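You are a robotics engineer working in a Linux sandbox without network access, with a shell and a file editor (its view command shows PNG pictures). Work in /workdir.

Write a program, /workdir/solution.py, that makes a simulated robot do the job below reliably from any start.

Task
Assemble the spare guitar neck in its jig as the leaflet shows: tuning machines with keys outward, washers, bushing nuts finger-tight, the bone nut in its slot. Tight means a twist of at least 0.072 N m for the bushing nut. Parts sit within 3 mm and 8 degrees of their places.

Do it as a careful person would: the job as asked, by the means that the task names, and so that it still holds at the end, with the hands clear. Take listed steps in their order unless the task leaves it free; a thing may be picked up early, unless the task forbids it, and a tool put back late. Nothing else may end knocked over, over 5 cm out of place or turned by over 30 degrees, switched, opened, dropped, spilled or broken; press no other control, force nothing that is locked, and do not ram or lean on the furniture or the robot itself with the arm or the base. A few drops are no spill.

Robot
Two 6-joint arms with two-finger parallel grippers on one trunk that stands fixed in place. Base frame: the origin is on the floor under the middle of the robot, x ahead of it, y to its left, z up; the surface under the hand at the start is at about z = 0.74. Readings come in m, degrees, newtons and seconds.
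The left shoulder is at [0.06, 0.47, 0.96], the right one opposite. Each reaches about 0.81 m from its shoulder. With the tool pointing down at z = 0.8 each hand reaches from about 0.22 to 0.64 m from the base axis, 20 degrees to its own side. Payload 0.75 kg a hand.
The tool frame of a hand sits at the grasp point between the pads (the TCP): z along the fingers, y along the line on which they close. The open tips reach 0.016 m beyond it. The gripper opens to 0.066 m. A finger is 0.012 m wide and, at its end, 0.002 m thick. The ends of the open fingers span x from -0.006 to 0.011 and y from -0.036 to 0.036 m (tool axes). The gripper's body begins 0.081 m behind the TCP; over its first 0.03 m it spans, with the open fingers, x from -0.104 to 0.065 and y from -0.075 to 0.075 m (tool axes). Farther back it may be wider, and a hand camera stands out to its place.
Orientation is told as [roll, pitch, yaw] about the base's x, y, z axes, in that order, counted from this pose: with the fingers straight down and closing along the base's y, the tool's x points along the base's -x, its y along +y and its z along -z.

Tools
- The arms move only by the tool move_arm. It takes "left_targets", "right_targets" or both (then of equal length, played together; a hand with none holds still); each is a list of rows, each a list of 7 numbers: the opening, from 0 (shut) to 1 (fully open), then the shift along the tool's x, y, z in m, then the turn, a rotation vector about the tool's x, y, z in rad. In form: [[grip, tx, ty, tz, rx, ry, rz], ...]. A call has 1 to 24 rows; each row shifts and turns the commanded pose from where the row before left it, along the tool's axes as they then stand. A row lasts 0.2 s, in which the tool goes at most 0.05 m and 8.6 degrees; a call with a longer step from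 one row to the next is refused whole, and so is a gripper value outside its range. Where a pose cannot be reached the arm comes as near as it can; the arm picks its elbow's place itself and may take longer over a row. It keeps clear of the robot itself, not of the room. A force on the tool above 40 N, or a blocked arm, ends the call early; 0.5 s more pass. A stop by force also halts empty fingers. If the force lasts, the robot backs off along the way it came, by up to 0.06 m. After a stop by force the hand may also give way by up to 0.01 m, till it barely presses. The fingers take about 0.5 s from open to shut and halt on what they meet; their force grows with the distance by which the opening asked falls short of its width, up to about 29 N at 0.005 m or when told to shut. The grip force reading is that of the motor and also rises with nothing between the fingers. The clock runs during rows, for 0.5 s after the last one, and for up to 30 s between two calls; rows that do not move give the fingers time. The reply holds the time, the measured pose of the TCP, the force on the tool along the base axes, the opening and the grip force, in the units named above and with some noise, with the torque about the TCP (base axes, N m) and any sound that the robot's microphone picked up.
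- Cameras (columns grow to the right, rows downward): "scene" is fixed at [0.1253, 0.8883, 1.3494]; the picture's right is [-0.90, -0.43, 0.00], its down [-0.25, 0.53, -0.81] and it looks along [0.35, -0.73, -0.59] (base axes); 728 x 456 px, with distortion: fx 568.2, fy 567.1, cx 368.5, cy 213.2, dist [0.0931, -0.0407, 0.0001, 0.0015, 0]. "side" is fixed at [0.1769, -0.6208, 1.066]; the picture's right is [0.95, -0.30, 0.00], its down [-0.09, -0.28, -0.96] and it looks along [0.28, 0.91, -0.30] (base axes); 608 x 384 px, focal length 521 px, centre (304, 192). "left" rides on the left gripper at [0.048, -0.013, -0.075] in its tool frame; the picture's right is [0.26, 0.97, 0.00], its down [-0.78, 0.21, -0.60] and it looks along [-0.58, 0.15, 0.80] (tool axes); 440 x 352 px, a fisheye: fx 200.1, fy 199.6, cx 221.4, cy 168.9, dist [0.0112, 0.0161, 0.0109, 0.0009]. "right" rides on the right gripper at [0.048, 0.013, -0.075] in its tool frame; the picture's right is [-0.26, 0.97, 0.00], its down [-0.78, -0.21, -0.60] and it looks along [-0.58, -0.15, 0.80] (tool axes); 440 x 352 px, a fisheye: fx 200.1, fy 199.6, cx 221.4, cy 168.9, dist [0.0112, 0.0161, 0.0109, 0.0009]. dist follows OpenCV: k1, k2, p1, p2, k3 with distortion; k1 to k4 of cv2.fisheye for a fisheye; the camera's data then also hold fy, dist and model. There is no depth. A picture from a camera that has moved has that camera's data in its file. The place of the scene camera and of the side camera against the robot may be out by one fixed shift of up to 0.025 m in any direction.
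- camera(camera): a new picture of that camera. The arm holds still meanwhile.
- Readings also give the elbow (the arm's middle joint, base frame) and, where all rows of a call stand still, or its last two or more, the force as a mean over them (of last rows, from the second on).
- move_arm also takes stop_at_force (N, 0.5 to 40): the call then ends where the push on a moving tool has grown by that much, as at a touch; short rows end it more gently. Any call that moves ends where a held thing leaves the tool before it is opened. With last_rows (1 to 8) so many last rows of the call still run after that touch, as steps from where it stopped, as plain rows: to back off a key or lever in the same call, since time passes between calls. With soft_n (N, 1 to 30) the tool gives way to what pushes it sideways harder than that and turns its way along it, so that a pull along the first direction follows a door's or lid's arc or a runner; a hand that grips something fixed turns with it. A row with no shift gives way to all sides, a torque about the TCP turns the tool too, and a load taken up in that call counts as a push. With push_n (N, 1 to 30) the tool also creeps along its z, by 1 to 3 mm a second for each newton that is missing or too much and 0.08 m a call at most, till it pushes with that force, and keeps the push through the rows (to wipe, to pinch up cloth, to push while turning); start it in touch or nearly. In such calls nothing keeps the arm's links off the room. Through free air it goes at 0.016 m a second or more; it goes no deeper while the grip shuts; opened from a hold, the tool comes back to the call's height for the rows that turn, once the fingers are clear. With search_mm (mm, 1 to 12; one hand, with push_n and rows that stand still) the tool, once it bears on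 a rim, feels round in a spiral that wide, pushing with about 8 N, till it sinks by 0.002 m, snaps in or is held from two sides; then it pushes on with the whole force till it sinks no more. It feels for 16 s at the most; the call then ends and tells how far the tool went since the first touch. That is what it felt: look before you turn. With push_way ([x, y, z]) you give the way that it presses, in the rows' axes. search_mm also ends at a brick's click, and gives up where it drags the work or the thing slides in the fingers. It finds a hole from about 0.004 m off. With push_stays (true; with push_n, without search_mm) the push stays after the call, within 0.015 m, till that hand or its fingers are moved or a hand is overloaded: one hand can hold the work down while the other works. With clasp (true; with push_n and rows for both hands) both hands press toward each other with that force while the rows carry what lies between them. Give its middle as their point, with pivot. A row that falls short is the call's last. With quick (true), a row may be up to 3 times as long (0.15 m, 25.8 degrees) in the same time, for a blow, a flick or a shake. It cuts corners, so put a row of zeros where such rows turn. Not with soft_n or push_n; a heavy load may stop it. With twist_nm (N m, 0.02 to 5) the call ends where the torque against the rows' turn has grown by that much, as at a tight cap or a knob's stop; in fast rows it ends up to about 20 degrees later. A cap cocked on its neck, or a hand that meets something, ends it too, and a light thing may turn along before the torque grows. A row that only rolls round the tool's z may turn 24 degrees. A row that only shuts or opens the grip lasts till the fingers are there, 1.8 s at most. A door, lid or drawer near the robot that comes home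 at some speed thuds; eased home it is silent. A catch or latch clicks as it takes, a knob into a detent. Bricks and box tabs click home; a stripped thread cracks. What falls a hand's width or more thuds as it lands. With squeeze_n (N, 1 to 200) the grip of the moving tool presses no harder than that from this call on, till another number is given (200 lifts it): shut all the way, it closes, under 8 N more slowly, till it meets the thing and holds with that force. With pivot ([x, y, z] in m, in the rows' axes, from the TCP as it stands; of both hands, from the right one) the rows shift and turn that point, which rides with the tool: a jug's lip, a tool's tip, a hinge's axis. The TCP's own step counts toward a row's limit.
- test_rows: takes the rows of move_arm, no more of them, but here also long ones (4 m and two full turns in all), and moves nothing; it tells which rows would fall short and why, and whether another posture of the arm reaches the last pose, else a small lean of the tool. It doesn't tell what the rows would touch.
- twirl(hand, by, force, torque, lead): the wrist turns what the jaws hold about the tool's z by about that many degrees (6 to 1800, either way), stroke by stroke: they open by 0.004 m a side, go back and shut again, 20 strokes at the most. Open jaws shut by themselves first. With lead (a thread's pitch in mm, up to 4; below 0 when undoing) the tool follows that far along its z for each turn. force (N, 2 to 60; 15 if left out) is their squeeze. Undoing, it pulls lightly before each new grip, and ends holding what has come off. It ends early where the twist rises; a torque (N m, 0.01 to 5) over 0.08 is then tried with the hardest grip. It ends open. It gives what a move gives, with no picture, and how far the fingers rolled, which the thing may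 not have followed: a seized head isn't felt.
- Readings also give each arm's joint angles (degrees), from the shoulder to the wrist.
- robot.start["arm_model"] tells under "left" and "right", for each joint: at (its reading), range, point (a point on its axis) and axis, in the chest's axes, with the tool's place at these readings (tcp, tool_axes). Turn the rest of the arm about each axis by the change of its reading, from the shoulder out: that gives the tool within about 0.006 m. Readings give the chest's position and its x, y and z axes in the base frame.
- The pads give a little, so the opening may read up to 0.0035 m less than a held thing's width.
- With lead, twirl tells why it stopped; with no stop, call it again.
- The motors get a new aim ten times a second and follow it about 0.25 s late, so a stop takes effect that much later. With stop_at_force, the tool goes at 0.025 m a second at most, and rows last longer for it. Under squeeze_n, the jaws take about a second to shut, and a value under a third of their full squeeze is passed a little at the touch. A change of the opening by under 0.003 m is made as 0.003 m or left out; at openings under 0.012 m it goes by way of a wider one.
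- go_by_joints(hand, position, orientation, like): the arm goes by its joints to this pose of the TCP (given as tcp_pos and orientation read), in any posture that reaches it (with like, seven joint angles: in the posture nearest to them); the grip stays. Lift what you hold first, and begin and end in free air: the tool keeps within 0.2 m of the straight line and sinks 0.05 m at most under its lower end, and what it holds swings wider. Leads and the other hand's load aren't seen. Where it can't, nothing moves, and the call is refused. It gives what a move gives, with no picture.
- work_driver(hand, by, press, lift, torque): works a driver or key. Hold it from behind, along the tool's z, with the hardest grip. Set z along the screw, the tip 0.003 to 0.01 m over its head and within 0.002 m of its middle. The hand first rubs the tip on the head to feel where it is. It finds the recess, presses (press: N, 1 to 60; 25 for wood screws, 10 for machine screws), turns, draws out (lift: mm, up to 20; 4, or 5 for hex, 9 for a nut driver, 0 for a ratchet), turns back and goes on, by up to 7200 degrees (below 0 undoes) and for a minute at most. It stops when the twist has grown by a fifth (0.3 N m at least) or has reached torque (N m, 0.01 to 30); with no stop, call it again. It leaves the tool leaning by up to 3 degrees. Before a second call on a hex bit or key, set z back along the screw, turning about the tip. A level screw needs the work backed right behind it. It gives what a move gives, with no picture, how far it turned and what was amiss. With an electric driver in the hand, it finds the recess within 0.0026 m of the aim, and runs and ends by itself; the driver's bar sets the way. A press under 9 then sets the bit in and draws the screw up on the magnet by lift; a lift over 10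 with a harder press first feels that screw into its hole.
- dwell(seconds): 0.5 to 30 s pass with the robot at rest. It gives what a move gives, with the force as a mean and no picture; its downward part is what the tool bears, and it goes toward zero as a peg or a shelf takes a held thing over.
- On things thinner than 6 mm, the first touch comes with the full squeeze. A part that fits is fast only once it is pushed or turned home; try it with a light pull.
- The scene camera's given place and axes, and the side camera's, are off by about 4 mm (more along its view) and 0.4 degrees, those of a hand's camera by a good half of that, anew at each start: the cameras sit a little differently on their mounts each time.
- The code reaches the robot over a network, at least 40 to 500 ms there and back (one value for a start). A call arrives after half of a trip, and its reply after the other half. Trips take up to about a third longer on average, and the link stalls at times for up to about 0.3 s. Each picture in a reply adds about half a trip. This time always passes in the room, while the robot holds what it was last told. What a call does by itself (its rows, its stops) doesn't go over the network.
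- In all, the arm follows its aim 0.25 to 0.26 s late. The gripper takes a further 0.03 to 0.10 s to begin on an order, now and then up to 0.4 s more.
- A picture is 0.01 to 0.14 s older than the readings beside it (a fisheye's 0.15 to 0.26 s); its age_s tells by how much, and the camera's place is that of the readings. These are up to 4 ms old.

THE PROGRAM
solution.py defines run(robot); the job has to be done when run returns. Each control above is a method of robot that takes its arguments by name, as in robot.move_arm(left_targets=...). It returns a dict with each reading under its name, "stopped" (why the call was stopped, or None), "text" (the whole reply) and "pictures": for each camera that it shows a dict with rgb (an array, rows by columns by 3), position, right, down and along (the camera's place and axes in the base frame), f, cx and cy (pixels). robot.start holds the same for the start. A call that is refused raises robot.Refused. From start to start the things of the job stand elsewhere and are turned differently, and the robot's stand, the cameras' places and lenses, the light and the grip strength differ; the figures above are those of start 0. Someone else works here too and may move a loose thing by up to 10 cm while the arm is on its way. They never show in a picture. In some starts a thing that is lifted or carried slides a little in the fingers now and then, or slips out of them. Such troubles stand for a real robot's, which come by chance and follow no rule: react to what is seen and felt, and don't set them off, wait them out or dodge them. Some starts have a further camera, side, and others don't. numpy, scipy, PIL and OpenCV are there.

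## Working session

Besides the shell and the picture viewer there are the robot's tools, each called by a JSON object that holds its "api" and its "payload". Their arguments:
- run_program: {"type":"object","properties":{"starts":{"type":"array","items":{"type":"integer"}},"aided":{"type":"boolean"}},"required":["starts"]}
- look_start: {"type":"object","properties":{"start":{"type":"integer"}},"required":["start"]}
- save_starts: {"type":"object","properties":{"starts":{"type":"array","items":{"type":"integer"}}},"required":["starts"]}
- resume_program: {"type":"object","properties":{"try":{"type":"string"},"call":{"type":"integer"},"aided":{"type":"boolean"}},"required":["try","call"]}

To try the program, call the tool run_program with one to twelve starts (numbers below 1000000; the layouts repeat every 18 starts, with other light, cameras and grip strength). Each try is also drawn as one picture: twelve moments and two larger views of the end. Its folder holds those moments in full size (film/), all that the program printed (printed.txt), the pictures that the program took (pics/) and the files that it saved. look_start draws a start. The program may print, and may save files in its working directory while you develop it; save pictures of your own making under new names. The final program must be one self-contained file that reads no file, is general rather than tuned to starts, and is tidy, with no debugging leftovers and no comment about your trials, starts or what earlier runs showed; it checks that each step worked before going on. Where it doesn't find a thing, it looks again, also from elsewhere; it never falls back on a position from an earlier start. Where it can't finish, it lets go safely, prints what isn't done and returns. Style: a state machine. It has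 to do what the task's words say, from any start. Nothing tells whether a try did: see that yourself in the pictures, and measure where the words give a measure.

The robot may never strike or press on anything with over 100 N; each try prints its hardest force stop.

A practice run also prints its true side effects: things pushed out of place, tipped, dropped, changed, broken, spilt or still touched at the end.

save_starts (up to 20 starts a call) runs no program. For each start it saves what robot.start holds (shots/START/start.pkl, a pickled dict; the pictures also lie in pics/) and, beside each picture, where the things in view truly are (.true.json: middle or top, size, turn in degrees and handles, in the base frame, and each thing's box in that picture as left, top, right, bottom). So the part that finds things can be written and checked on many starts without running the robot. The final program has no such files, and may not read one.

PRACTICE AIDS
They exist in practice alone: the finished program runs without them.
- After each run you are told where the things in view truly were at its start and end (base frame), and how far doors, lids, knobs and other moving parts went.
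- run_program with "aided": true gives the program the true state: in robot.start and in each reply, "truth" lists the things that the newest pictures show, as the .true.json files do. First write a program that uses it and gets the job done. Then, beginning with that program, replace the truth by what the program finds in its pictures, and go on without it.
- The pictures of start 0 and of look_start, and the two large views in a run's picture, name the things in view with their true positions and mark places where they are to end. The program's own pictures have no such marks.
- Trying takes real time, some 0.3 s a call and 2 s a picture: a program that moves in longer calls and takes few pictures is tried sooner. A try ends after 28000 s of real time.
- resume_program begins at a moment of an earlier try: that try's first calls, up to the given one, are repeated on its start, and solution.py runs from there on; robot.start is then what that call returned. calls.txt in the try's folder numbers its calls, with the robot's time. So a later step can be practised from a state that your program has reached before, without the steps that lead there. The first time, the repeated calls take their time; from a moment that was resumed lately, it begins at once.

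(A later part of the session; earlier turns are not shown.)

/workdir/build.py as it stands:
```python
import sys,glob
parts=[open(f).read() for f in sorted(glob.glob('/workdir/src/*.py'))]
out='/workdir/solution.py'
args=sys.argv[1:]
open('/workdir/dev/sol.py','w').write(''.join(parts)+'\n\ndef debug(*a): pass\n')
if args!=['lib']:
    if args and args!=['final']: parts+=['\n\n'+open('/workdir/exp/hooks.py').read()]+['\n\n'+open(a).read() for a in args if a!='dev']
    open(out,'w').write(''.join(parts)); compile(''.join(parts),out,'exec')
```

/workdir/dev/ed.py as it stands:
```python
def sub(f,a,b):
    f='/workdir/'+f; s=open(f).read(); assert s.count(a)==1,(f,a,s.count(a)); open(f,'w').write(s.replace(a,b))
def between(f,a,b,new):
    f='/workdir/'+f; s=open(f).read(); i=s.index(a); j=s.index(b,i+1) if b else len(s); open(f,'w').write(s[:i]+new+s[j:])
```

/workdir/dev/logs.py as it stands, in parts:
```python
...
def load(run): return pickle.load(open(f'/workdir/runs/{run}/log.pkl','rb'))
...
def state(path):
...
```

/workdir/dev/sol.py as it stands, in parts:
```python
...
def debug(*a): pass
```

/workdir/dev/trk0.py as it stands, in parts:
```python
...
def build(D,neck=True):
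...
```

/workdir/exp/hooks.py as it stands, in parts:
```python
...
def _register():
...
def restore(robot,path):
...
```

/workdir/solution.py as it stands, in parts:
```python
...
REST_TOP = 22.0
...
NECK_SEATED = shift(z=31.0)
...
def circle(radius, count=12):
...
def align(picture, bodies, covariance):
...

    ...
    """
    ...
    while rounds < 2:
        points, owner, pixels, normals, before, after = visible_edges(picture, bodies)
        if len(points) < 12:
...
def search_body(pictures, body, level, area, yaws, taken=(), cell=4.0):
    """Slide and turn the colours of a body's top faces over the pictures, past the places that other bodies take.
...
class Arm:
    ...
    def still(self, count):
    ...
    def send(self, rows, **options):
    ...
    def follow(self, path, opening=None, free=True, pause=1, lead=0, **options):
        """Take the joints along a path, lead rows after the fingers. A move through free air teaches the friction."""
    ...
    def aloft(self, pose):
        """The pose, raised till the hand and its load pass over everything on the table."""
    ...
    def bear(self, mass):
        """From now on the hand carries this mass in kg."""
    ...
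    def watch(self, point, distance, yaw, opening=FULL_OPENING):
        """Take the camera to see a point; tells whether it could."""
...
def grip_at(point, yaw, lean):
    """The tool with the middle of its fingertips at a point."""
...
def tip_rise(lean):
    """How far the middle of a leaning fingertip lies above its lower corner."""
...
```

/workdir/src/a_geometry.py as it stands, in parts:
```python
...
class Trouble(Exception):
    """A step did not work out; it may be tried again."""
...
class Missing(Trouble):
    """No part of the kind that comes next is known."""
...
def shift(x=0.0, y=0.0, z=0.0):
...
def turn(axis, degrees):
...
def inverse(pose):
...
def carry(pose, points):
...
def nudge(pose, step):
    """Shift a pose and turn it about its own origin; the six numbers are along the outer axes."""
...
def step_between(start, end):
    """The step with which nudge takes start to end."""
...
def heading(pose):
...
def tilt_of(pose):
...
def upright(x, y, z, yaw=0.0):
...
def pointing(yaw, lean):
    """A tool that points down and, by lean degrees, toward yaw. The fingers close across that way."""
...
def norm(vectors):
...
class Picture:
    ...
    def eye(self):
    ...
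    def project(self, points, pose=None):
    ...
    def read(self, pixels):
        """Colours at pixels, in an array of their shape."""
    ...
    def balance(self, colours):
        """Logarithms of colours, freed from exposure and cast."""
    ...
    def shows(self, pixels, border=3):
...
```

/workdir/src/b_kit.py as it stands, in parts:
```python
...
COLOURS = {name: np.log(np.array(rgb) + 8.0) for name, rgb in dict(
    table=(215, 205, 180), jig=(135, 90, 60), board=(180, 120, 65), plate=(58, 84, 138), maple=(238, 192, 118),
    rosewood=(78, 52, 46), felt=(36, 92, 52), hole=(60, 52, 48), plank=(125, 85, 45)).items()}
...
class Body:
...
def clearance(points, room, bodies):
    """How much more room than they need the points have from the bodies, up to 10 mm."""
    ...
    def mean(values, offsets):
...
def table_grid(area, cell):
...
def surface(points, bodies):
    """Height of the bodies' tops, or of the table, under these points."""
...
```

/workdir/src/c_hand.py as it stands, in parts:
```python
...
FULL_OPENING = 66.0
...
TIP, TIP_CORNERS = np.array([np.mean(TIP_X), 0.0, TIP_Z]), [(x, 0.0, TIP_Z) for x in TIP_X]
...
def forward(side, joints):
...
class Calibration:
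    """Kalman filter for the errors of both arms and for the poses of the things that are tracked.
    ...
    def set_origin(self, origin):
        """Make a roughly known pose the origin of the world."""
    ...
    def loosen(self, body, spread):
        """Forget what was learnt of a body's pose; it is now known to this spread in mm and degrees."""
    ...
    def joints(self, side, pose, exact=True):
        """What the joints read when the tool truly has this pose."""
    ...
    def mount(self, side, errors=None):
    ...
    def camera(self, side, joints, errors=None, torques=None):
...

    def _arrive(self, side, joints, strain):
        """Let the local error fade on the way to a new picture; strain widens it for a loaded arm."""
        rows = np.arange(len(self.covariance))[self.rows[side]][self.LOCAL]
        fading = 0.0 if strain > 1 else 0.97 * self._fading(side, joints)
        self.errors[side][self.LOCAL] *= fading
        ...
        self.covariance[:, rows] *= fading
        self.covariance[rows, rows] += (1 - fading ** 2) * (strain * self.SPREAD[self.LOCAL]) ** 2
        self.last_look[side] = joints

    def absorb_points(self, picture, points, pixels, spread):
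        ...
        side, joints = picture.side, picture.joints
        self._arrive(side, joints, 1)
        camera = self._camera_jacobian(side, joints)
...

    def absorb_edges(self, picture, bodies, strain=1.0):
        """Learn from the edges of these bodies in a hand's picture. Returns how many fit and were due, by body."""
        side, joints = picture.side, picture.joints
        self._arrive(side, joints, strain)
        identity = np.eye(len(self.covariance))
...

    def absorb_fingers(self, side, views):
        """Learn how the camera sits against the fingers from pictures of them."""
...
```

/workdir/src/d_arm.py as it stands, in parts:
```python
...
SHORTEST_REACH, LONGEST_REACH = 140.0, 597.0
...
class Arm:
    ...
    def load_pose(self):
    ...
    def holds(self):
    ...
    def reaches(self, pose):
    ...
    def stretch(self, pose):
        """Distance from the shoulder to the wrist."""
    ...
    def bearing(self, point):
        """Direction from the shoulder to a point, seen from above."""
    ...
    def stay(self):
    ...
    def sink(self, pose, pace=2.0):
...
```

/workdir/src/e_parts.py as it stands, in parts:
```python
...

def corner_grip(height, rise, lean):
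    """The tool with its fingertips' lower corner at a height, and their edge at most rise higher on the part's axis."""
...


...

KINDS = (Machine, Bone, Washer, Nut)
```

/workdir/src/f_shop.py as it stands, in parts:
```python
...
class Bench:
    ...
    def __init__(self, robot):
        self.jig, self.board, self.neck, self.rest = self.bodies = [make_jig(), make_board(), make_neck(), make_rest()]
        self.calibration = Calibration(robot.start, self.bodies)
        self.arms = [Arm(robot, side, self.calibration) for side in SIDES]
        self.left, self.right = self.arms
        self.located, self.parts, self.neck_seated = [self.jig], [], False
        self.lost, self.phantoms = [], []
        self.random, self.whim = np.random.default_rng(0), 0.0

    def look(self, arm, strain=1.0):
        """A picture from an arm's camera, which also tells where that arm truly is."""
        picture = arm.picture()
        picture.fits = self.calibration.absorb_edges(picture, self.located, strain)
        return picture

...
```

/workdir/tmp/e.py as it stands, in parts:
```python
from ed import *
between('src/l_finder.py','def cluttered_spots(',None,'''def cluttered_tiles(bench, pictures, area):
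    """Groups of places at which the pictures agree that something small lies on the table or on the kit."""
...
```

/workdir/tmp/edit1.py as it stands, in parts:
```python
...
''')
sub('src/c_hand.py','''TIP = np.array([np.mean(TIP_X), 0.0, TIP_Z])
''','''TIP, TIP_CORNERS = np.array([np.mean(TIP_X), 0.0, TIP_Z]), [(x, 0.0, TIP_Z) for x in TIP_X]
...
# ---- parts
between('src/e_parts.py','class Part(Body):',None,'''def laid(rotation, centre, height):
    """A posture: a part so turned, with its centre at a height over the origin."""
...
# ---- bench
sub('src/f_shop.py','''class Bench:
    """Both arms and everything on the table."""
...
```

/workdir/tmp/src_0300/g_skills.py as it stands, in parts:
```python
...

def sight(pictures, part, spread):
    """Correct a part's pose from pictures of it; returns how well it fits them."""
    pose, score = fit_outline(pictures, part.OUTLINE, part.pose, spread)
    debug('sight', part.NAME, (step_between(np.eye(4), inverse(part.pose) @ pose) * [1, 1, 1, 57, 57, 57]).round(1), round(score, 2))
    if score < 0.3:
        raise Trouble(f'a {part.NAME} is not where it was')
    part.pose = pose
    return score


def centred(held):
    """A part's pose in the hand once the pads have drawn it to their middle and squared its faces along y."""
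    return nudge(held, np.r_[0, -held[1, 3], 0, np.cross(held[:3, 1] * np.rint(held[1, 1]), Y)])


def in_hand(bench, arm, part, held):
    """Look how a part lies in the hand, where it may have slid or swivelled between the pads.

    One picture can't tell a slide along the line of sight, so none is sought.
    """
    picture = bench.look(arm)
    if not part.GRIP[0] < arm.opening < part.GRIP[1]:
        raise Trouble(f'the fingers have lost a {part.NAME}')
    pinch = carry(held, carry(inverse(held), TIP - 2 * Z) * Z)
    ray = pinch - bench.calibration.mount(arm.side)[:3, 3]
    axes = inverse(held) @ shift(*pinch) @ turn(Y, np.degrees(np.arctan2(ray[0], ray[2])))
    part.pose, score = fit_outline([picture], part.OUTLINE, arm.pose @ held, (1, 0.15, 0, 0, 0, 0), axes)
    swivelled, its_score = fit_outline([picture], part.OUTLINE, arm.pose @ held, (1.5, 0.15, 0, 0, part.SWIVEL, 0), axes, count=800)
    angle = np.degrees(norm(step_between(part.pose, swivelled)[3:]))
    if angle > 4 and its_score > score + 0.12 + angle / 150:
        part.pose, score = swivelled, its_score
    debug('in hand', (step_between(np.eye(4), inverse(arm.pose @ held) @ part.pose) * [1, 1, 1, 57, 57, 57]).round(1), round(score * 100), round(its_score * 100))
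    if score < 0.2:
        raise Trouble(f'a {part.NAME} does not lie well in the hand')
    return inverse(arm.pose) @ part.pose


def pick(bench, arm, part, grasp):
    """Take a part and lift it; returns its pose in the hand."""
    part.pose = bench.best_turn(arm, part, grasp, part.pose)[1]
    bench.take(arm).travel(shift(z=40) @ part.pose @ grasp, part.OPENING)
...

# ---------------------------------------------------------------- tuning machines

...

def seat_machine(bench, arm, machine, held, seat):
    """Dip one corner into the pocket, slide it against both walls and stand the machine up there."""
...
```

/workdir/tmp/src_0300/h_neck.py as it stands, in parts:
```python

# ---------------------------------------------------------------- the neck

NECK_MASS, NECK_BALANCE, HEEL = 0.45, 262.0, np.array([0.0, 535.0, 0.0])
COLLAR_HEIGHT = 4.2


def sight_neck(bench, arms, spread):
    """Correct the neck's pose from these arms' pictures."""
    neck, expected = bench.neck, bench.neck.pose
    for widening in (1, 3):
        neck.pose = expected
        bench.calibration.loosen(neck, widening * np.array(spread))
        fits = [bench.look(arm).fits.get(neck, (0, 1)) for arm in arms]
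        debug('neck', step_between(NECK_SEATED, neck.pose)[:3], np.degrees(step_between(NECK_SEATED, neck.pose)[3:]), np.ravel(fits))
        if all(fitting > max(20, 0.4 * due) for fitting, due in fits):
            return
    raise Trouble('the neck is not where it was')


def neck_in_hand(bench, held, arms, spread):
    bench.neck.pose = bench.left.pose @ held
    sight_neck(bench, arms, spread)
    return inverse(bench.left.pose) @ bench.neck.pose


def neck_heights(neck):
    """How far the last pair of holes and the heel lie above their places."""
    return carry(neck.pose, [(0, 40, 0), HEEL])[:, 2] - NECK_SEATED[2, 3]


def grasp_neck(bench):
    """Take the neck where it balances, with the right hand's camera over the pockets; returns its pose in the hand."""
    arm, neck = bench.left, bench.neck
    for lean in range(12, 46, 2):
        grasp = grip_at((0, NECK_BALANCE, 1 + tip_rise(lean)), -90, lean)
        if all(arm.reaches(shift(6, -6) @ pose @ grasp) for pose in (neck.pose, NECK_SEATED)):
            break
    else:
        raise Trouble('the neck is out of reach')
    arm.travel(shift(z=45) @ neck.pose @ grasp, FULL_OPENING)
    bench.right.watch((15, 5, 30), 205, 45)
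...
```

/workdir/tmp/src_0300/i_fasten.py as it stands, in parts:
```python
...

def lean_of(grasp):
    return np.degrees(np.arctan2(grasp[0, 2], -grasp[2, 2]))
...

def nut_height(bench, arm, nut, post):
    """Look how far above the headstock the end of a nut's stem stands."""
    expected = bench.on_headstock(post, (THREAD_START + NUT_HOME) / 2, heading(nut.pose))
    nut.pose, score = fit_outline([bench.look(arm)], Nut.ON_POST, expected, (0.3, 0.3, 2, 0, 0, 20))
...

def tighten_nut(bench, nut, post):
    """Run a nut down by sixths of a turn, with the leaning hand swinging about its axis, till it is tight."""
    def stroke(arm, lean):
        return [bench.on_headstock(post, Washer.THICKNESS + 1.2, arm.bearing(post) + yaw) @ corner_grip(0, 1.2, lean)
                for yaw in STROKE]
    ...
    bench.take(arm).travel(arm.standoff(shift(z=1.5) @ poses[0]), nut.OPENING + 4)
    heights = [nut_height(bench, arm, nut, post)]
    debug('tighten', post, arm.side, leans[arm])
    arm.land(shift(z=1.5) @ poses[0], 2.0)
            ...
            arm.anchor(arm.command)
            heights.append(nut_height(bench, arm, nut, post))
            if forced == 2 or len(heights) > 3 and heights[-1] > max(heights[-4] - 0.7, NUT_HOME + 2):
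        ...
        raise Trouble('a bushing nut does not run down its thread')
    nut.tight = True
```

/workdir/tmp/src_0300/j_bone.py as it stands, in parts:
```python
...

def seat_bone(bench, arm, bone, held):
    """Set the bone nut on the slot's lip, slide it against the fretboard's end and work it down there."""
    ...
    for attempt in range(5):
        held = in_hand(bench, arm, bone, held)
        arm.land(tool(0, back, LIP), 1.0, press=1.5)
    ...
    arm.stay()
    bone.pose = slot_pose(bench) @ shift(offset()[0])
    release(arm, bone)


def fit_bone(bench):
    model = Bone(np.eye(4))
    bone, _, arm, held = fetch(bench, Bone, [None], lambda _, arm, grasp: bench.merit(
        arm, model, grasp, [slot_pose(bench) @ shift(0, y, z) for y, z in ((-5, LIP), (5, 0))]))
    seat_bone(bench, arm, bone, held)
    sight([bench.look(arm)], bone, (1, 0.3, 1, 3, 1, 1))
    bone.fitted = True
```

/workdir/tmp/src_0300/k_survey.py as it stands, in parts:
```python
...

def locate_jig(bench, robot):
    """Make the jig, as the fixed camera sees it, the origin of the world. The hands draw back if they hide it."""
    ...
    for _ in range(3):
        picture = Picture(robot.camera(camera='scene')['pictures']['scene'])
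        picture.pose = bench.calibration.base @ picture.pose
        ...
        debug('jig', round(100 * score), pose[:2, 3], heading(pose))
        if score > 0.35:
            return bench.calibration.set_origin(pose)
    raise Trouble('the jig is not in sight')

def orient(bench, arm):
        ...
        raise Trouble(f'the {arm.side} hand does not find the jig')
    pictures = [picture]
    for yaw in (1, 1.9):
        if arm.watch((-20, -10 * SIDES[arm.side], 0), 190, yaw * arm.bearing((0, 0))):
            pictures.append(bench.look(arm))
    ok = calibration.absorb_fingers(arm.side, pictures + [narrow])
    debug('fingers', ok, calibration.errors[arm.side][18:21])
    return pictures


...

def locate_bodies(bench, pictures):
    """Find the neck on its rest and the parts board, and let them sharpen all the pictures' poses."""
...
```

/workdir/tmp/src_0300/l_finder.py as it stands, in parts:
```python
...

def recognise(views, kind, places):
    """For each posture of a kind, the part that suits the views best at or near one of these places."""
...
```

```bash
cd /workdir; cat > tmp/edit2.py <<'EOF'
from ed import *
between('src/g_skills.py','def sight(','# ---------------------------------------------------------------- tuning machines','''def sight(pictures, part, spread):
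    """Correct a part's pose from pictures of it; tells whether they show it there."""
    pose, part.score = fit_outline(pictures, part.OUTLINE, part.pose, spread, part.level_axes())
    debug('sight', part.NAME, (step_between(part.pose, pose) * [1, 1, 1, 57, 57, 57]).round(1), round(part.score, 2))
    if part.score > 0.7 * part.SURE:
        part.pose = pose
    return part.score > 0.7 * part.SURE


def inspect(bench, arm, part):
    """Look at a part from close by, as it may have been moved or misjudged. Tells whether it lies about as expected."""
    pictures, expected = [bench.look(arm)], part.pose
    seen = sight(pictures, part, 2 * part.doubt()) and shaded_right(pictures, part)
    places = table_grid((-6, 6.1, -6, 6.1), 1.0).reshape(-1, 3) + part.centre
    places[:, 2] = surface(places, bench.supports())
    rivals = [rival for rival in recognise(bench, pictures, type(part), places, True) if rival.score > 0.9 * part.SURE]
    debug('rivals', [(round(100 * rival.score), round(tilt_of(rival.pose))) for rival in rivals])
    best = max(rivals, key=lambda rival: rival.score, default=None)
    if best is not None and (not seen or best.score > part.score + 0.12):
        part.pose = best.pose
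    elif not seen:
        bench.phantoms.append(part)
        bench.lose(part)
        raise Trouble(f'a {part.NAME} is not where it was')
    step = step_between(expected, part.pose)
    return norm(step[:3]) < 4 and np.degrees(norm(step[3:])) < 14


def centred(held):
    """A part's pose in the hand once the pads have drawn it to their middle and squared its faces along y."""
    facing = np.sign(held[1, 1]) * (abs(held[1, 1]) > 0.93)
    return nudge(held, np.r_[0, -held[1, 3], 0, np.cross(facing * held[:3, 1], Y)])


def in_hand(bench, arm):
    """Look how a part lies in the hand, where it may have slid or swivelled between the pads; tells whether it's seen.

    One picture can't tell a slide along the line of sight, so none is sought.
    """
    picture, part, held = bench.look(arm), arm.load, arm.held
    if not arm.holds():
        raise Trouble(f'the fingers have lost a {part.NAME}')
    pinch = carry(held, carry(inverse(held), TIP - 2 * Z) * Z)
    ray = pinch - bench.calibration.mount(arm.side)[:3, 3]
    axes = inverse(held) @ shift(*pinch) @ turn(Y, np.degrees(np.arctan2(ray[0], ray[2])))
    pose, score = fit_outline([picture], part.OUTLINE, arm.load_pose, (1, 0.15, 0, 0, 0, 0), axes)
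    swivelled, its_score = fit_outline([picture], part.OUTLINE, arm.load_pose, (1.5, 0.15, 0, 0, part.SWIVEL, 0), axes, count=800)
    angle = np.degrees(norm(step_between(pose, swivelled)[3:]))
    if angle > 4 and its_score > score + 0.12 + angle / 150:
        pose, score = swivelled, its_score
    debug('in hand', (step_between(np.eye(4), inverse(arm.load_pose) @ pose) * [1, 1, 1, 57, 57, 57]).round(1), round(score * 100), round(its_score * 100))
    if score > 0.2:
        part.pose, arm.held = pose, inverse(arm.pose) @ pose
    return score > 0.2


def check_hand(bench, arm):
    if not in_hand(bench, arm):
        raise Trouble(f'a {arm.load.NAME} does not lie well in the hand')


def pick(bench, arm, part, grasp):
    """Take a part and lift it. Tells whether it did; it doesn't if the part proves to lie otherwise."""
    least, most = part.HANDLE_GRIP if astray(part.pose) else part.GRIP
    if not astray(part.pose):
        part.pose = bench.best_turn(arm, part, grasp, part.pose)[1]
    bench.take(arm).travel(shift(z=40) @ part.pose @ grasp, part.OPENING)
    if not inspect(bench, arm, part):
        return False
    arm.slide(arm.standoff(part.pose @ grasp))
    if not sight([bench.look(arm)], part, part.doubt()):
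        return False
    miss = arm.land(part.pose @ grasp, part.AIM, press=part.PRESS)
    debug('landed', miss)
    if norm(miss[:2]) > 3 or miss[2] > 2.5:
        raise Trouble(f'the fingers do not get down round a {part.NAME}')
    if part.PRESS:
        arm.stay()
    arm.set_opening(0)
    debug('picked', (inverse(arm.pose) @ part.pose)[:3, 3] - inverse(grasp)[:3, 3], arm.opening)
    if not least < arm.opening < most:
        arm.set_opening(part.OPENING)
        raise Trouble(f'the fingers have missed a {part.NAME}')
    arm.load, arm.held, arm.width = part, centred(inverse(arm.pose) @ part.pose), arm.opening
    arm.slide(shift(z=15) @ arm.pose)
    in_hand(bench, arm)
    return True


def release(arm):
    """Let go without a jerk and draw the hand up."""
    part, arm.load = arm.load, None
    arm.set_opening(part.OPENING)
    arm.slide(shift(z=30) @ arm.pose)


def put_down(bench, arm, pose):
    """Set the part that an arm holds down on the bare table."""
    part = arm.load
    arm.travel(arm.standoff(pose @ inverse(arm.held)))
    planned = pose @ inverse(arm.held)
    in_hand(bench, arm)
    tool = max((pose @ inverse(arm.held), planned), key=arm.reaches)
    lowest = np.r_[carry(tool @ arm.held, part.corners), carry(tool, TIP_CORNERS)][:, 2].min()
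    miss = arm.land(shift(z=-lowest) @ tool, 2.0, press=2.0)
    debug('put down', arm.load_pose[:3, 3], round(tilt_of(arm.load_pose)), miss)
    part.pose = part.settled(arm.load_pose)
    release(arm)


def set_aside(bench, arm):
    """Empty a hand after a trouble: put down the part that it holds, or take note that it's gone."""
    part = arm.load
    if not arm.holds():
        part.pose = arm.load_pose
        bench.lose(part)
        return release(arm)
    grasp = inverse(arm.held)
    for lean in sorted(range(-32, 45, 4), key=lambda lean: abs(lean - lean_of(part.resting(arm.held) @ grasp))):
        for pose in bench.resting_poses(arm, part, grasp, lean):
            return put_down(bench, arm, pose)
    raise Trouble(f'there is no room to put down a {part.NAME}')


def fetch(bench, kind, posts, rate):
    """Get a part of this kind into a hand that can take it to one of the posts; returns the arm and the post."""
    for _ in range(10):
        loose = bench.loose(kind)
        ready = [part for part in loose if not astray(part.pose)]
        if ready:
            part, post, arm, grasp, stopover = bench.choose(ready, posts, rate)
        elif loose:
            part, post, (arm, grasp, stopover) = loose[0], None, bench.righting(loose[0])
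        else:
            raise Missing(f'no loose {kind.NAME} is in sight')
        debug('fetch', kind.NAME, part.pose[:3, 3], round(tilt_of(part.pose)), post, arm.side, round(lean_of(part.pose @ grasp)), None if stopover is None else stopover[:2, 3].round())
        if pick(bench, arm, part, grasp):
            if stopover is None:
                return arm, post
            put_down(bench, arm, stopover)
    raise Trouble(f'no {kind.NAME} can be brought to its place')


''')
between('src/g_skills.py','def seat_machine(',None,'''def seat_machine(bench, arm, seat):
    """Dip one corner into the pocket, slide it against both walls and stand the machine up there."""
    def tool(*stage):
        return cornered(arm, seat, *stage) @ inverse(arm.held)

    arm.travel(shift(z=16) @ seat @ inverse(arm.held))
    for _ in range(4):
        check_hand(bench, arm)
        arm.approach(tool(7, 2.5, 0))
        arm.glide(tool(7, 2.5, 0), free=False)
        arm.work([tool(7, -3.5, -1), tool(4, -3.5, -2), tool(0, -3.5, -5), tool(0, 0, -6)], pace=3)
        off = inverse(seat) @ arm.load_pose
        debug('seat', off[:3, 3], round(tilt_of(off), 1), round(heading(off), 1))
        if norm(off[:2, 3]) < 1.6 and off[2, 3] < 1.5:
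            arm.work([tool(0, 0, -1.5)])
            arm.load.pose = seat
            return release(arm)
        arm.work([shift(z=8) @ arm.pose])
        arm.slide(shift(z=16) @ seat @ inverse(arm.held))
    raise Trouble('a tuning machine does not go into its pocket')


def check_machine(bench, pictures, machine, post):
    """Look whether a machine stands flat in its pocket; if not, it counts as loose again."""
    machine.pose, machine.post, machine.done = pocket_pose(post), None, False
    if not sight(pictures, machine, (0.8, 0.8, 0.8, 3, 3, 2)):
        bench.lose(machine)
        raise Trouble('a tuning machine is not in its pocket')
    off = inverse(pocket_pose(post)) @ machine.pose
    debug('machine', post, off[:3, 3], round(tilt_of(off), 1), round(heading(off), 1))
    if norm(carry(off, (0, 0, 35))[:2]) > 3.2:
        raise Trouble('a tuning machine stands askew in its pocket')
    machine.pose, machine.post, machine.done = pocket_pose(post), post, True


def fit_machine(bench, post):
    seat, model = pocket_pose(post), Machine(np.eye(4))
    arm, _ = fetch(bench, Machine, [post],
                   lambda _, arm, grasp: bench.merit(arm, model, grasp, [seat, cornered(arm, seat, 7, 2.5, 2)]))
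    machine = arm.load
    seat_machine(bench, arm, seat)
    check_machine(bench, [bench.look(arm)], machine, post)
''')
sub('src/e_parts.py','''def corner_grip(''','''def lean_of(tool):
    """How far a tool whose fingers close level leans forward."""
    return np.degrees(np.arctan2(-tool[2, 0], -tool[2, 2]))


def corner_grip(''')
sub('src/g_skills.py','''abs(lean - lean_of(part.resting(arm.held) @ grasp))''','''abs(lean - lean_of(part.settled(arm.load_pose) @ grasp))''')

# ---- fasten
between('src/i_fasten.py','def lean_of(','def nut_height(','''def over_post(bench, arm, post, least_lean):
    """Bring a held ring down till a post's top stands in it, aiming round about if it lands on that top."""
    top = bench.on_headstock(post, POST_HEIGHT, arm.bearing(post))

    def tool(x, y, z):
        return top @ shift(x, y, z) @ pointing(0, max(least_lean, lean_of(inverse(arm.held)))) @ shift(*-arm.held[:3, 3])

    arm.travel(arm.standoff(tool(0, 0, -6), point=arm.held[:3, 3]))
    for x, y in AIMS:
        check_hand(bench, arm)
        entered = tool(x, y, -6)
        if arm.stretch(entered) > LONGEST_REACH + 4:
            break
        arm.approach(entered, arm.held[:3, 3])
        hover = inverse(top) @ arm.load_pose
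        arm.glide(entered, free=False)
        debug('over', (x, y), hover[:3, 3], (inverse(top) @ arm.load_pose)[:3, 3])
        if (inverse(top) @ arm.load_pose)[2, 3] < -3.5:
            return
        arm.glide(arm.standoff(entered, point=arm.held[:3, 3]))
    raise Trouble(f'a {arm.load.NAME} does not go over its post')


def check_washer(bench, pictures, washer, post):
    """Look whether a washer lies round its post."""
    washer.pose = bench.on_headstock(post)
    if sight(pictures, washer, (1, 1, 0.5, 0, 0, 0)) and norm((washer.pose - bench.on_headstock(post))[:3, 3]) < 3:
        washer.post, washer.done = post, True
    return washer.done


def fit_washer(bench, posts):
    """Put a washer on one of the posts."""
    leans = {(arm, post): lean_at_post(bench, arm, post) for arm in bench.arms for post in posts}
    arm, post = fetch(bench, Washer, posts, lambda post, arm, grasp: 6 - (max(leans[arm, post] - lean_of(grasp), 0) / 12) ** 2)
    washer = arm.load
    over_post(bench, arm, post, leans[arm, post])
    lowest = np.r_[carry(arm.load_pose, washer.corners), carry(arm.pose, TIP_CORNERS)][:, 2].min()
    arm.sink(shift(*bench.on_headstock(post)[:3, 3] - [*arm.load_pose[:2, 3], lowest]) @ arm.pose)
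    release(arm)
    if not (check_washer(bench, [bench.look(arm)], washer, post)
            or check_washer(bench, look_over(bench, [bench.on_headstock(post)[:3, 3]], distance=150), washer, post)):
        bench.lose(washer)
        raise Trouble('a washer has missed its post')


def start_nut(bench, posts):
    """Set a nut on one of the posts and start its thread."""
    leans = {(arm, post): lean_at_post(bench, arm, post) for arm in bench.arms for post in posts}
    arm, post = fetch(bench, Nut, posts,
                      lambda post, arm, grasp: (lean_of(grasp) > leans[arm, post] - 1) * (6 - lean_of(grasp) / 12))
    over_post(bench, arm, post, -90)
    foot = upright(*arm.load_pose[:2, 3], bench.on_headstock(post)[2, 3], heading(arm.load_pose))
    nut = arm.load
    nut.pose, nut.post = bench.on_headstock(post, THREAD_START, heading(foot)), post

    def tool(height, yaw=0.0):
        return foot @ upright(0, 0, height, yaw) @ inverse(arm.held)

    arm.sink(tool(-3))
    debug('sunk', (inverse(foot) @ arm.load_pose)[:3, 3])
    swing = [yaw for yaw in STROKE if arm.reaches(shift(z=3) @ tool(0, yaw))]
    for attempt in range(4):
        arm.work([tool(-5 - 2 * attempt, yaw) for yaw in [yaw for yaw in swing[::-1] if yaw > 0 or attempt] + swing[1:]], pace=40)
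        debug('swing', len(swing), round((inverse(foot) @ arm.load_pose)[2, 3], 1))
        if (inverse(foot) @ arm.load_pose)[2, 3] < THREAD_START + 1.2:
            break
    arm.stay()
    nut.pose = bench.on_headstock(post, THREAD_START, heading(arm.load_pose))
    release(arm)


''')
sub('src/i_fasten.py','''def nut_height(bench, arm, nut, post):
    """Look how far above the headstock the end of a nut's stem stands."""
''','''def nut_height(bench, arm, nut):
    """Look how far above the headstock the end of a nut's stem stands."""
    post = nut.post
''')
sub('src/i_fasten.py','def tighten_nut(bench, nut, post):','def tighten_nut(bench, nut):')
sub('src/i_fasten.py','''        return [bench.on_headstock(post, Washer.THICKNESS + 1.2, arm.bearing(post) + yaw) @ corner_grip(0, 1.2, lean)''','''        return [bench.on_headstock(nut.post, Washer.THICKNESS + 1.2, arm.bearing(nut.post) + yaw) @ corner_grip(0, 1.2, lean)''')
sub('src/i_fasten.py','heights = [nut_height(bench, arm, nut, post)]','heights = [nut_height(bench, arm, nut)]')
sub('src/i_fasten.py','heights.append(nut_height(bench, arm, nut, post))','heights.append(nut_height(bench, arm, nut))')
sub('src/i_fasten.py',"debug('tighten', post,","debug('tighten', nut.post,")
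sub('src/i_fasten.py','nut.tight = True','nut.done = True')

# ---- bone
s=open('/workdir/src/j_bone.py').read()
s=s.replace('def seat_bone(bench, arm, bone, held):','def seat_bone(bench, arm):').replace('inverse(held)','inverse(arm.held)').replace('arm.pose @ held','arm.load_pose').replace('held = in_hand(bench, arm, bone, held)','check_hand(bench, arm)')
s=s.replace('    bone.pose = slot_pose(bench) @ shift(offset()[0])\n    release(arm, bone)','    arm.load.pose = slot_pose(bench) @ shift(offset()[0])\n    release(arm)')
s=s[:s.index('def fit_bone')]+'''def fit_bone(bench):
    model = Bone(np.eye(4))
    arm, _ = fetch(bench, Bone, [None], lambda _, arm, grasp: bench.merit(
        arm, model, grasp, [slot_pose(bench) @ shift(0, y, z) for y, z in ((-5, LIP), (5, 0))]))
    bone = arm.load
    seat_bone(bench, arm)
    pictures = [bench.look(arm)] + look_over(bench, [slot_pose(bench)[:3, 3]], 50, 130)
    if not sight(pictures, bone, (1, 1, 1, 3, 1, 1)):
        bench.lose(bone)
        raise Trouble('the bone nut has missed its slot')
    off = inverse(slot_pose(bench)) @ bone.pose
    debug('bone', off[:3, 3], tilt_of(off), heading(off))
    if norm(off[:3, 3]) > 2.2 or tilt_of(off) > 7:
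        raise Trouble('the bone nut is not down in its slot')
    bone.done = True
'''
open('/workdir/src/j_bone.py','w').write(s)

# ---- finder
sub('src/l_finder.py','KINDS = (Machine, Bone, Washer, Nut)\n','')
between('src/l_finder.py','def recognise(',None,'''def shaded_right(views, part):
    swatch = part.swatch()
    shades = np.concatenate([view.balance(view.read(view.project(swatch)))[view.shows(view.project(swatch))]
                             for view in views if len(swatch)] + [np.zeros((0, 3))])
    return len(shades) == 0 or part.SHADES[0] < (shades - COLOURS['table']).mean() < part.SHADES[1]


def recognise(bench, views, kind, places, fallen):
    """For each posture of a kind, the part that suits the views best at or near one of these places."""
    places = places[np.argsort(norm(places - places.mean(0)))]
    on_board = surface(places[:1], [bench.board])[0] > 0
    for posture, yaws in kind.POSTURES + kind.ON_BOARD * on_board + kind.FALLEN * fallen:
        best = (-1.0, None)
        for yaw in yaws:
            poses = np.tile(turn(Z, yaw) @ posture, (len(places), 1, 1))
            poses[:, :3, 3] += places
            scores = outline_scores(views[:2] if len(yaws) > 20 else views, kind.OUTLINE, poses)
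            best = max(best, (scores.max(), poses[scores.argmax()]), key=lambda entry: entry[0])
        if best[0] > 0.55 * kind.SURE:
            part = kind(best[1])
            spread = (0.8, 0.8, 0, 0, 0, (len(yaws) > 1) * yaws.step / 2)
            part.pose, part.score = fit_outline(views, kind.OUTLINE, part.pose, spread, part.level_axes(), 5, 60)
            if shaded_right(views, part):
                yield part


def is_new(bench, part):
    """Whether a part has its place to itself, and close looks haven't found that place empty twice."""
    def beside(others):
        return sum(norm(other.centre[:2] - part.centre[:2]) < 8 for other in others)

    return (beside(bench.parts) == 0 and beside(other for other in bench.phantoms if other.NAME == part.NAME) < 2
            and clearance(carry(part.pose, part.OUTLINE.points), 0, bench.parts + bench.bodies) > -0.8)


def find_parts(bench, pictures, fallen):
    """Add the missing parts that the pictures show to the bench; the large ones first, then the plainest."""
    kinds, found = [kind for kind in KINDS if bench.missing(kind)], []
    for places in cluttered_tiles(bench, pictures, WORK_AREA):
        views = views_of(bench, pictures, places.mean(0) + 8 * Z)
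        if views:
            found += [part for kind in kinds for part in recognise(bench, views, kind, places, fallen)]
    for part in sorted(found, key=lambda part: (not isinstance(part, Machine), -part.score)):
        if part.score > part.SURE and bench.missing(type(part)) and is_new(bench, part):
            bench.parts.append(part)
            debug('found', part.NAME, part.pose[:3, 3], round(tilt_of(part.pose)), round(100 * part.score))
''')
EOF
dev/py tmp/edit2.py; python3 - <<'EOF'
import sys; sys.path.insert(0,'/workdir/dev')
EOF
python3 build.py lib; cat > tmp/t.py <<'EOF'
from logs import *
for l in (-30,0,20): print(lean_of(pointing(70,l)), lean_of(corner_grip(0,1,l)), np.degrees(np.arctan2(corner_grip(0,1,l)[0,2],-corner_grip(0,1,l)[2,2])))
EOF
dev/py tmp/t.py
```

```text
-30.00000000000001 -30.00000000000001 -30.00000000000001
7.016709298534876e-15 7.016709298534876e-15 7.016709298534876e-15
20.00000000000001 20.00000000000001 20.00000000000001
```

```bash
cd /workdir; grep -n "strain" src/*.py; cat > tmp/edit3.py <<'EOF'
from ed import *
sub('src/f_shop.py','def look(self, arm, strain=1.0):','def look(self, arm):')
sub('src/f_shop.py','self.located, strain)','self.located)')
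sub('src/c_hand.py','''    def _arrive(self, side, joints, strain):
        """Let the local error fade on the way to a new picture; strain widens it for a loaded arm."""''','''    def _arrive(self, side, joints):
        """Let the local error fade on the way to a new picture."""''')
sub('src/c_hand.py','0.0 if strain > 1 else 0.97','0.97')
sub('src/c_hand.py','(strain * self.SPREAD[self.LOCAL]) ** 2','self.SPREAD[self.LOCAL] ** 2')
sub('src/c_hand.py','self._arrive(side, joints, 1)','self._arrive(side, joints)')
sub('src/c_hand.py','picture, bodies, strain=1.0)','picture, bodies)')
sub('src/c_hand.py','self._arrive(side, joints, strain)','self._arrive(side, joints)')
sub('src/g_skills.py','''    part = arm.load
    if not arm.holds():
        part.pose = arm.load_pose
        bench.lose(part)
        return release(arm)
''','''    part = arm.load
    if part.post is not None:
        return release(arm)
    if not arm.holds():
        part.pose = arm.load_pose
        bench.lose(part)
        return release(arm)
''')
open('/workdir/src/h_neck.py','w').write('''

# ---------------------------------------------------------------- the neck

NECK_MASS, NECK_BALANCE, HEEL = 0.45, 262.0, np.array([0.0, 535.0, 0.0])
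COLLAR_HEIGHT, CARRYING_HEIGHT = 4.2, 73.0


def sight_neck(bench, spread):
    """Correct the neck's pose from both hands' pictures; if it's in the left hand, also how it lies there."""
    arm, neck = bench.left, bench.neck
    if arm.load is neck and not arm.holds():
        raise Trouble('the fingers have lost the neck')
    expected = arm.load_pose if arm.load is neck else neck.pose
    for widening in (1, 3):
        neck.pose = expected
        bench.calibration.loosen(neck, widening * np.array(spread))
        fits = [bench.look(each).fits.get(neck, (0, 1)) for each in bench.arms]
        debug('neck', step_between(NECK_SEATED, neck.pose)[:3], np.degrees(step_between(NECK_SEATED, neck.pose)[3:]), np.ravel(fits))
        if all(fitting > max(20, 0.4 * due) for fitting, due in fits):
            arm.held = inverse(arm.pose) @ neck.pose
            return
    neck.pose = expected
    if arm.load is not neck:
        bench.located.remove(neck)
    raise Trouble('the neck is not where it should be')


def neck_heights(neck):
    """How far the last pair of holes and the heel lie above their places."""
    return carry(neck.pose, [(0, 40, 0), HEEL])[:, 2] - NECK_SEATED[2, 3]


def on_posts(neck):
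    return norm(neck.pose[:2, 3]) < 4 and abs(heading(neck.pose)) < 2 and neck_heights(neck)[0] < 18


def resting_pose(bench):
    return shift(z=REST_TOP) @ bench.rest.pose


def grasp_neck(bench):
    """Take the neck where it balances, with the right hand's camera over the pockets."""
    arm, neck = bench.left, bench.neck
    for lean in range(12, 46, 2):
        grasp = grip_at((0, NECK_BALANCE, 1 + tip_rise(lean)), -90, lean)
        if all(arm.reaches(shift(6, -6) @ pose @ grasp) for pose in (neck.pose, NECK_SEATED, resting_pose(bench))):
            break
    else:
        raise Trouble('the neck is out of reach')
    bench.take(arm).travel(shift(z=45) @ neck.pose @ grasp, FULL_OPENING)
    bench.right.watch((15, 5, 30), 205, 45)
    sight_neck(bench, (3, 3, 1, 0.3, 0.3, 0.5))
    arm.land(neck.pose @ grasp, 1.5)
    arm.set_opening(0)
    if not 38 < arm.opening < 50:
        raise Trouble('the fingers have missed the neck')
    arm.load, arm.held, arm.width = neck, inverse(arm.pose) @ neck.pose, arm.opening
    arm.bear(NECK_MASS)


def move_neck(bench, pose, pace, spread):
    bench.left.slide(pose @ inverse(bench.left.held), pace=pace)
    sight_neck(bench, spread)


def neck_aim(height, pitch):
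    return shift(z=height) @ NECK_SEATED @ turn(X, pitch)


def thread_neck(bench):
    """Bring the neck over the jig and lower it, headstock first, till the posts stand through their holes."""
    neck, start = bench.neck, bench.neck.pose
    for pose in (shift(z=12) @ start, shift(z=CARRYING_HEIGHT - start[2, 3]) @ start):
        move_neck(bench, pose, 12, (2, 2, 2, 1.5, 1.5, 0.5))
    for attempt in range(8):
        move_neck(bench, neck_aim(44, 1.5), 12, (2, 2, 2, 1.5, 1.5, 0.5))
        move_neck(bench, neck_aim(36, 1.5), 4, (1, 1, 1, 0.3, 0.3, 0.3))
        if norm(neck.pose[:2, 3]) < 1.6 + 0.1 * attempt:
            move_neck(bench, neck_aim(20, 1.5), 4, (1, 1, 3, 0.6, 0.3, 0.3))
            if neck_heights(neck)[0] < 28:
                move_neck(bench, neck_aim(9, 1.5), 4, (1, 1, 3, 0.6, 0.3, 0.3))
                if on_posts(neck):
                    return
    raise Trouble('the headstock does not go over the posts')


def jiggle(arm, goal, beat):
    """Go to a pose while the first and the last joint, which leave the height alone, sweep the headstock about."""
    first, last = arm.aimed, arm.calibration.joints(arm.side, goal)
    steps = np.arange(1, 24)
    path = first + (last - first) * np.minimum(steps / 12, 1)[:, None]
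    path[:-1, 0] += np.radians(0.16) * np.sin(2 * np.pi * (steps[:-1] + beat) / 17)
    path[:-1, 5] += np.radians(0.46) * np.sin(2 * np.pi * (steps[:-1] + beat) / 6)
    arm.follow(list(path), free=False)


def seat_neck(bench):
    """With the heel in the air and the headstock resting lightly, work the holes over the machines' collars."""
    arm, neck = bench.left, bench.neck
    for attempt in range(10):
        nose = neck.pose[2, 3] - NECK_SEATED[2, 3] - 6
        jiggle(arm, neck_aim(nose, np.degrees((7 - nose) / NECK_BALANCE)) @ inverse(arm.held), 23 * attempt)
        sight_neck(bench, (1, 1, 3, 1, 0.3, 0.3))
        if neck_heights(neck)[0] < COLLAR_HEIGHT - 1.5:
            return


def lay_neck(bench):
    """Let go of the neck: in the jig if the posts stand through it, else back on its rest."""
    arm, neck = bench.left, bench.neck
    if not arm.holds():
        bench.located.remove(neck)
    elif on_posts(neck):
        arm.work([neck_aim(-2, 0.7) @ inverse(arm.held), neck_aim(-3, 0.2) @ inverse(arm.held)], pace=2)
    else:
        for pose in (arm.load_pose, resting_pose(bench)):
            arm.slide(shift(z=max(CARRYING_HEIGHT + 4 - pose[2, 3], 0)) @ pose @ inverse(arm.held), pace=12)
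        arm.work([shift(z=-3) @ resting_pose(bench) @ inverse(arm.held)], pace=4)
    neck.pose, arm.load = arm.load_pose, None
    arm.bear(0.0)
    arm.work([arm.pose])
    arm.set_opening(FULL_OPENING)
    arm.slide(shift(z=45) @ arm.pose)


def fit_neck(bench):
    """Seat the neck on the machines. One that lies neither there nor on its rest is only put back on the rest."""
    neck = bench.neck
    rests = norm(step_between(neck.pose, resting_pose(bench)) * [1, 1, 1, 300, 100, 300]) < 20
    if rests:
        check_machines(bench)
    grasp_neck(bench)
    if rests:
        thread_neck(bench)
    if on_posts(neck):
        seat_neck(bench)
    lay_neck(bench)
    sight_neck(bench, (1, 1, 3, 0.6, 0.5, 0.3))
    debug('neck heights', neck_heights(neck))
    if not on_posts(neck) or neck_heights(neck).max() > 2.2:
        raise Trouble('the neck is not down in the jig')
    bench.neck_seated = True
''')
open('/workdir/src/g_skills.py','a').write('''

def check_machines(bench):
    pictures = look_over(bench, [np.array([x, y, 20.0]) for x in (-25, 25) for y in (-25, 25)], distance=170)
    for machine in bench.known(Machine):
        check_machine(bench, pictures, machine, machine.post)
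''')
between('src/k_survey.py','def locate_bodies(',None,'''def locate_body(bench, pictures, body, levels, spread):
    """Find a body, lying at one of these levels, and let it sharpen the pictures' poses."""
    score, pose = max((search_body(pictures, body, level, TABLE, ALL_ROUND, [bench.jig] * (level < 25)) for level in levels),
                      key=lambda entry: entry[0])
    debug('body', round(100 * score), pose[:3, 3], heading(pose))
    if score < 0.45:
        raise Trouble('the neck or the parts board is not in sight')
    body.pose = pose
    bench.calibration.loosen(body, spread)
    bench.located.append(body)


def sharpen(bench, pictures):
    for picture in pictures:
        bench.calibration.absorb_edges(picture, bench.located)


def survey(bench, count):
    """Look over the whole table, each time from other places, for whatever is not yet located."""
    swerve = np.array([np.sin(2.4 * count), np.sin(1.7 * count), 0])
    points = [point + (25, 55, 0) * swerve for point in lattice((-160, -55, 55), range(-200, 561, 126))]
    pictures = look_over(bench, points, 35 * swerve[0])
    if bench.board not in bench.located:
        locate_body(bench, pictures, bench.board, [0.0], (4, 4, 0.01, 0.01, 0.01, 0.7))
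    if bench.rest not in bench.located:
        locate_body(bench, pictures, bench.neck, [REST_TOP], (4, 4, 0.01, 0.01, 0.01, 0.7))
        sharpen(bench, pictures)
        bench.rest.pose = shift(z=-REST_TOP) @ bench.neck.pose
        bench.located.append(bench.rest)
    elif bench.neck not in bench.located:
        locate_body(bench, pictures, bench.neck, range(0, 61, 15), (4, 4, 8, 2, 4, 1))
        sharpen(bench, 2 * pictures)
    debug('bodies', bench.neck.pose[:3, 3], heading(bench.neck.pose), bench.board.pose[:3, 3], heading(bench.board.pose))
    find_parts(bench, pictures, count > 0)


def search_near(bench, part):
    """Look for a lost part where it was last, then round about."""
    centre, pictures = part.centre * [1, 1, 0], []
    for radius, count in ((25, 2), (95, 6)):
        if bench.missing(type(part)) > 0:
            before = len(bench.known(type(part)))
            pictures += look_over(bench, centre + np.c_[circle(radius, count), np.zeros(count)])
            find_parts(bench, pictures, True)
            if len(bench.known(type(part))) > before:
                break
''')
sub('src/k_survey.py','if score > 0.35:','if score > 0.25:')
sub('src/k_survey.py','def locate_jig(bench, robot):','def locate_jig(bench):')
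sub('src/k_survey.py',"robot.camera(camera='scene')","bench.robot.camera(camera='scene')")
sub('src/k_survey.py','''    pictures = [picture]
''','''    pictures = [narrow, picture]
''')
sub('src/k_survey.py','''    ok = calibration.absorb_fingers(arm.side, pictures + [narrow])
    debug('fingers', ok, calibration.errors[arm.side][18:21])
    return pictures
''','''    if not calibration.absorb_fingers(arm.side, pictures):
        raise Trouble(f'the {arm.side} camera does not show its fingers')
    debug('fingers', calibration.errors[arm.side][18:21])
''')
sub('src/f_shop.py','''        self.calibration = Calibration(robot.start, self.bodies)
''','''        self.robot, self.calibration = robot, Calibration(robot.start, self.bodies)
''')
sub('src/f_shop.py','''        self.lost, self.phantoms = [], []
''','''        self.oriented, self.lost, self.phantoms = [], [], []
''')
open('/workdir/src/m_job.py','w').write('''

# ---------------------------------------------------------------- the state machine

class Job:
    """The leaflet's steps as states. Each does one piece of work, checks it and returns the state that follows.

    A trouble leads through recover and search back to the first state; the states whose work stands pass on at once.
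    """

    PATIENCE = 10

    def __init__(self, robot):
        self.bench, self.state = Bench(robot), self.orient
        self.surveys, self.troubles, self.fewest_left = 0, 0, np.inf

    def run(self):
        while self.state is not None:
            try:
                self.state = self.state()
            except (Trouble, self.bench.robot.Refused) as trouble:
                self.state = self.react(trouble)
            if len(self.left_to_do()) < self.fewest_left:
                self.troubles, self.fewest_left = 0, len(self.left_to_do())
            self.bench.whim = min(self.troubles, 4) / 10
            milestone(self)
        for item in self.left_to_do():
            print('Not done:', item)

    def react(self, trouble):
        print(f'{self.state.__name__}: {trouble}')
        debug('TROUBLE', self.state.__name__, repr(trouble))
        self.troubles += 1
        if self.troubles > self.PATIENCE:
            return self.finish if self.troubles < self.PATIENCE + 4 else None
        return self.survey if isinstance(trouble, Missing) else self.recover

    def left_to_do(self):
        bench = self.bench

        def each(kind, words):
            return [f'a {kind.NAME} {words}'] * (kind.COUNT - sum(part.done for part in bench.known(kind)))

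        return (each(Machine, 'is not in its pocket') + ['the neck is not in the jig'] * (not bench.neck_seated)
                + each(Washer, 'is not on its post') + each(Nut, 'is not tight') + each(Bone, 'is not in its slot'))

    def orient(self):
        bench = self.bench
        if bench.jig not in bench.located:
            locate_jig(bench)
        for arm in bench.arms[::-1]:
            if arm not in bench.oriented:
                orient(bench, arm)
        return self.machines if len(bench.located) == len(bench.bodies) else self.survey

    def survey(self):
        self.surveys += 1
        survey(self.bench, self.surveys - 1)
        return self.machines

    def machines(self):
        posts = self.bench.open_posts(Machine)
        if not posts:
            return self.neck
        fit_machine(self.bench, posts[0])
        return self.machines

    def neck(self):
        if not self.bench.neck_seated:
            fit_neck(self.bench)
        return self.washers

    def washers(self):
        posts = self.bench.open_posts(Washer)
        if not posts:
            return self.nuts
        fit_washer(self.bench, posts)
        return self.washers

    def nuts(self):
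        started = [nut for nut in self.bench.known(Nut) if nut.post is not None and not nut.done]
        if started:
            tighten_nut(self.bench, started[0])
        elif self.bench.open_posts(Nut):
            start_nut(self.bench, self.bench.open_posts(Nut))
        else:
            return self.bone
        return self.nuts

    def bone(self):
        if self.left_to_do():
            fit_bone(self.bench)
        return self.finish

    def recover(self):
        free_hands(self.bench)
        return self.search

    def search(self):
        while self.bench.lost:
            search_near(self.bench, self.bench.lost.pop())
        return self.orient

    def finish(self):
        free_hands(self.bench)
        self.bench.take(None)
        return None


def free_hands(bench):
    """Let go of whatever the hands hold, without dropping it, and draw them up."""
    for arm in bench.arms:
        arm.send(arm.still(2))
        if arm.load is bench.neck:
            lay_neck(bench)
        elif arm.load is not None:
            set_aside(bench, arm)
        elif arm.aloft(arm.pose)[2, 3] > arm.pose[2, 3] + 1:
            arm.stay()
            arm.set_opening(max(arm.grip * FULL_OPENING, min(arm.opening + 10, FULL_OPENING) * (arm.grip == 0)))
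            arm.slide(arm.aloft(arm.pose))


def run(robot):
    Job(robot).run()
''')
sub('src/k_survey.py','''            return bench.calibration.set_origin(pose)
''','''            bench.located.append(bench.jig)
            return bench.calibration.set_origin(pose)
''')
sub('src/f_shop.py','self.located, self.parts, self.neck_seated = [self.jig], [], False','self.located, self.parts, self.neck_seated = [], [], False')
sub('src/k_survey.py',"""    debug('fingers', calibration""","""    bench.oriented.append(arm)
    debug('fingers', calibration""")
sub('build.py',"def debug(*a): pass","def debug(*a): pass\\ndef milestone(*a): pass")
open('/workdir/exp/hooks.py','a').write('''
_last=[None]
def milestone(job):
    robot=job.bench.robot; key=(len(job.left_to_do()),job.state and job.state.__name__,job.troubles)
    TAG[0]=str(key[1])
    if key!=_last[0] and job.state and robot.n!=getattr(job,'_n',None):
        job._n=robot.n; _register()
        class P(pickle.Pickler):
            def persistent_id(s,o): return 'robot' if o is robot else None
        with open('state_%d.pkl'%robot.n,'wb') as f: P(f).dump((job,robot.n,robot.origin))
        debug('== state',key,'t=%.0f'%robot.clock)
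    _last[0]=key
    if STOP and STOP(job): job.state=None
STOP=None
''')
EOF
dev/py tmp/edit3.py; python3 build.py dev; grep -n "debug\|milestone" solution.py | wc -l; python3 -m pyflakes solution.py 2>/dev/null | head
```

```text
src/c_hand.py:209:    def _arrive(self, side, joints, strain):
src/c_hand.py:210:        """Let the local error fade on the way to a new picture; strain widens it for a loaded arm."""
src/c_hand.py:212:        fading = 0.0 if strain > 1 else 0.97 * self._fading(side, joints)
src/c_hand.py:216:        self.covariance[rows, rows] += (1 - fading ** 2) * (strain * self.SPREAD[self.LOCAL]) ** 2
src/c_hand.py:232:    def absorb_edges(self, picture, bodies, strain=1.0):
src/c_hand.py:235:        self._arrive(side, joints, strain)
src/f_shop.py:22:    def look(self, arm, strain=1.0):
src/f_shop.py:25:        picture.fits = self.calibration.absorb_edges(picture, self.located, strain)
34
```

```bash
cd /workdir; cat > tmp/edit4.py <<'EOF'
from ed import *
between('src/k_survey.py','def locate_body(','def search_near(','''def locate_body(bench, pictures, body, levels, yaws, spread):
    """Find a body that lies at one of these levels."""
    score, pose = max((search_body(pictures, body, level, TABLE, yaws, bench.located * (len(levels) == 1))
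                       for level in levels), key=lambda entry: entry[0])
    debug('body', round(100 * score), pose[:3, 3], heading(pose))
    if score < 0.45:
        raise Trouble(f'the {"neck" if body is bench.neck else "parts board"} is not in sight')
    body.pose = pose
    bench.calibration.loosen(body, spread)
    bench.located.append(body)


def locate_bodies(bench, pictures):
    """Find the neck, at first on its rest, and the parts board; they then sharpen the pictures' poses."""
    flat = (4, 4, 0.01, 0.01, 0.01, 0.7)
    if bench.neck not in bench.located and bench.rest in bench.located:
        locate_body(bench, pictures, bench.neck, range(0, 61, 15), ALL_ROUND, (4, 4, 8, 2, 4, 1))
    if bench.neck not in bench.located:
        locate_body(bench, pictures, bench.neck, [REST_TOP], ALL_ROUND, flat)
    if bench.board not in bench.located:
        locate_body(bench, pictures, bench.board, [0.0], ALL_ROUND / 2, flat)
    for picture in pictures:
        if bench.rest not in bench.located:
            bench.rest.pose = shift(z=-REST_TOP) @ bench.neck.pose
        bench.calibration.absorb_edges(picture, bench.bodies)
    bench.located = list(bench.bodies)
    debug('bodies', bench.neck.pose[:3, 3], heading(bench.neck.pose), bench.board.pose[:3, 3], heading(bench.board.pose))


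def survey(bench, count):
    """Look over the whole table, each time from other places, for whatever is not yet located."""
    swerve = np.array([np.sin(2.4 * count), np.sin(1.7 * count), 0])
    points = [point + (25, 55, 0) * swerve for point in lattice((-160, -55, 55), range(-200, 561, 126))]
    pictures = look_over(bench, points, 35 * swerve[0])
    if len(bench.located) < len(bench.bodies):
        locate_bodies(bench, pictures)
    find_parts(bench, pictures, count > 0)


''')
EOF
dev/py tmp/edit4.py; python3 build.py dev
cat > exp/res.py <<'EOF'
def experiment(robot):
    job=restore(robot,open('/workdir/tmp/resume_path').read().strip()); job.run()
EOF
```

```text
(no output)
```

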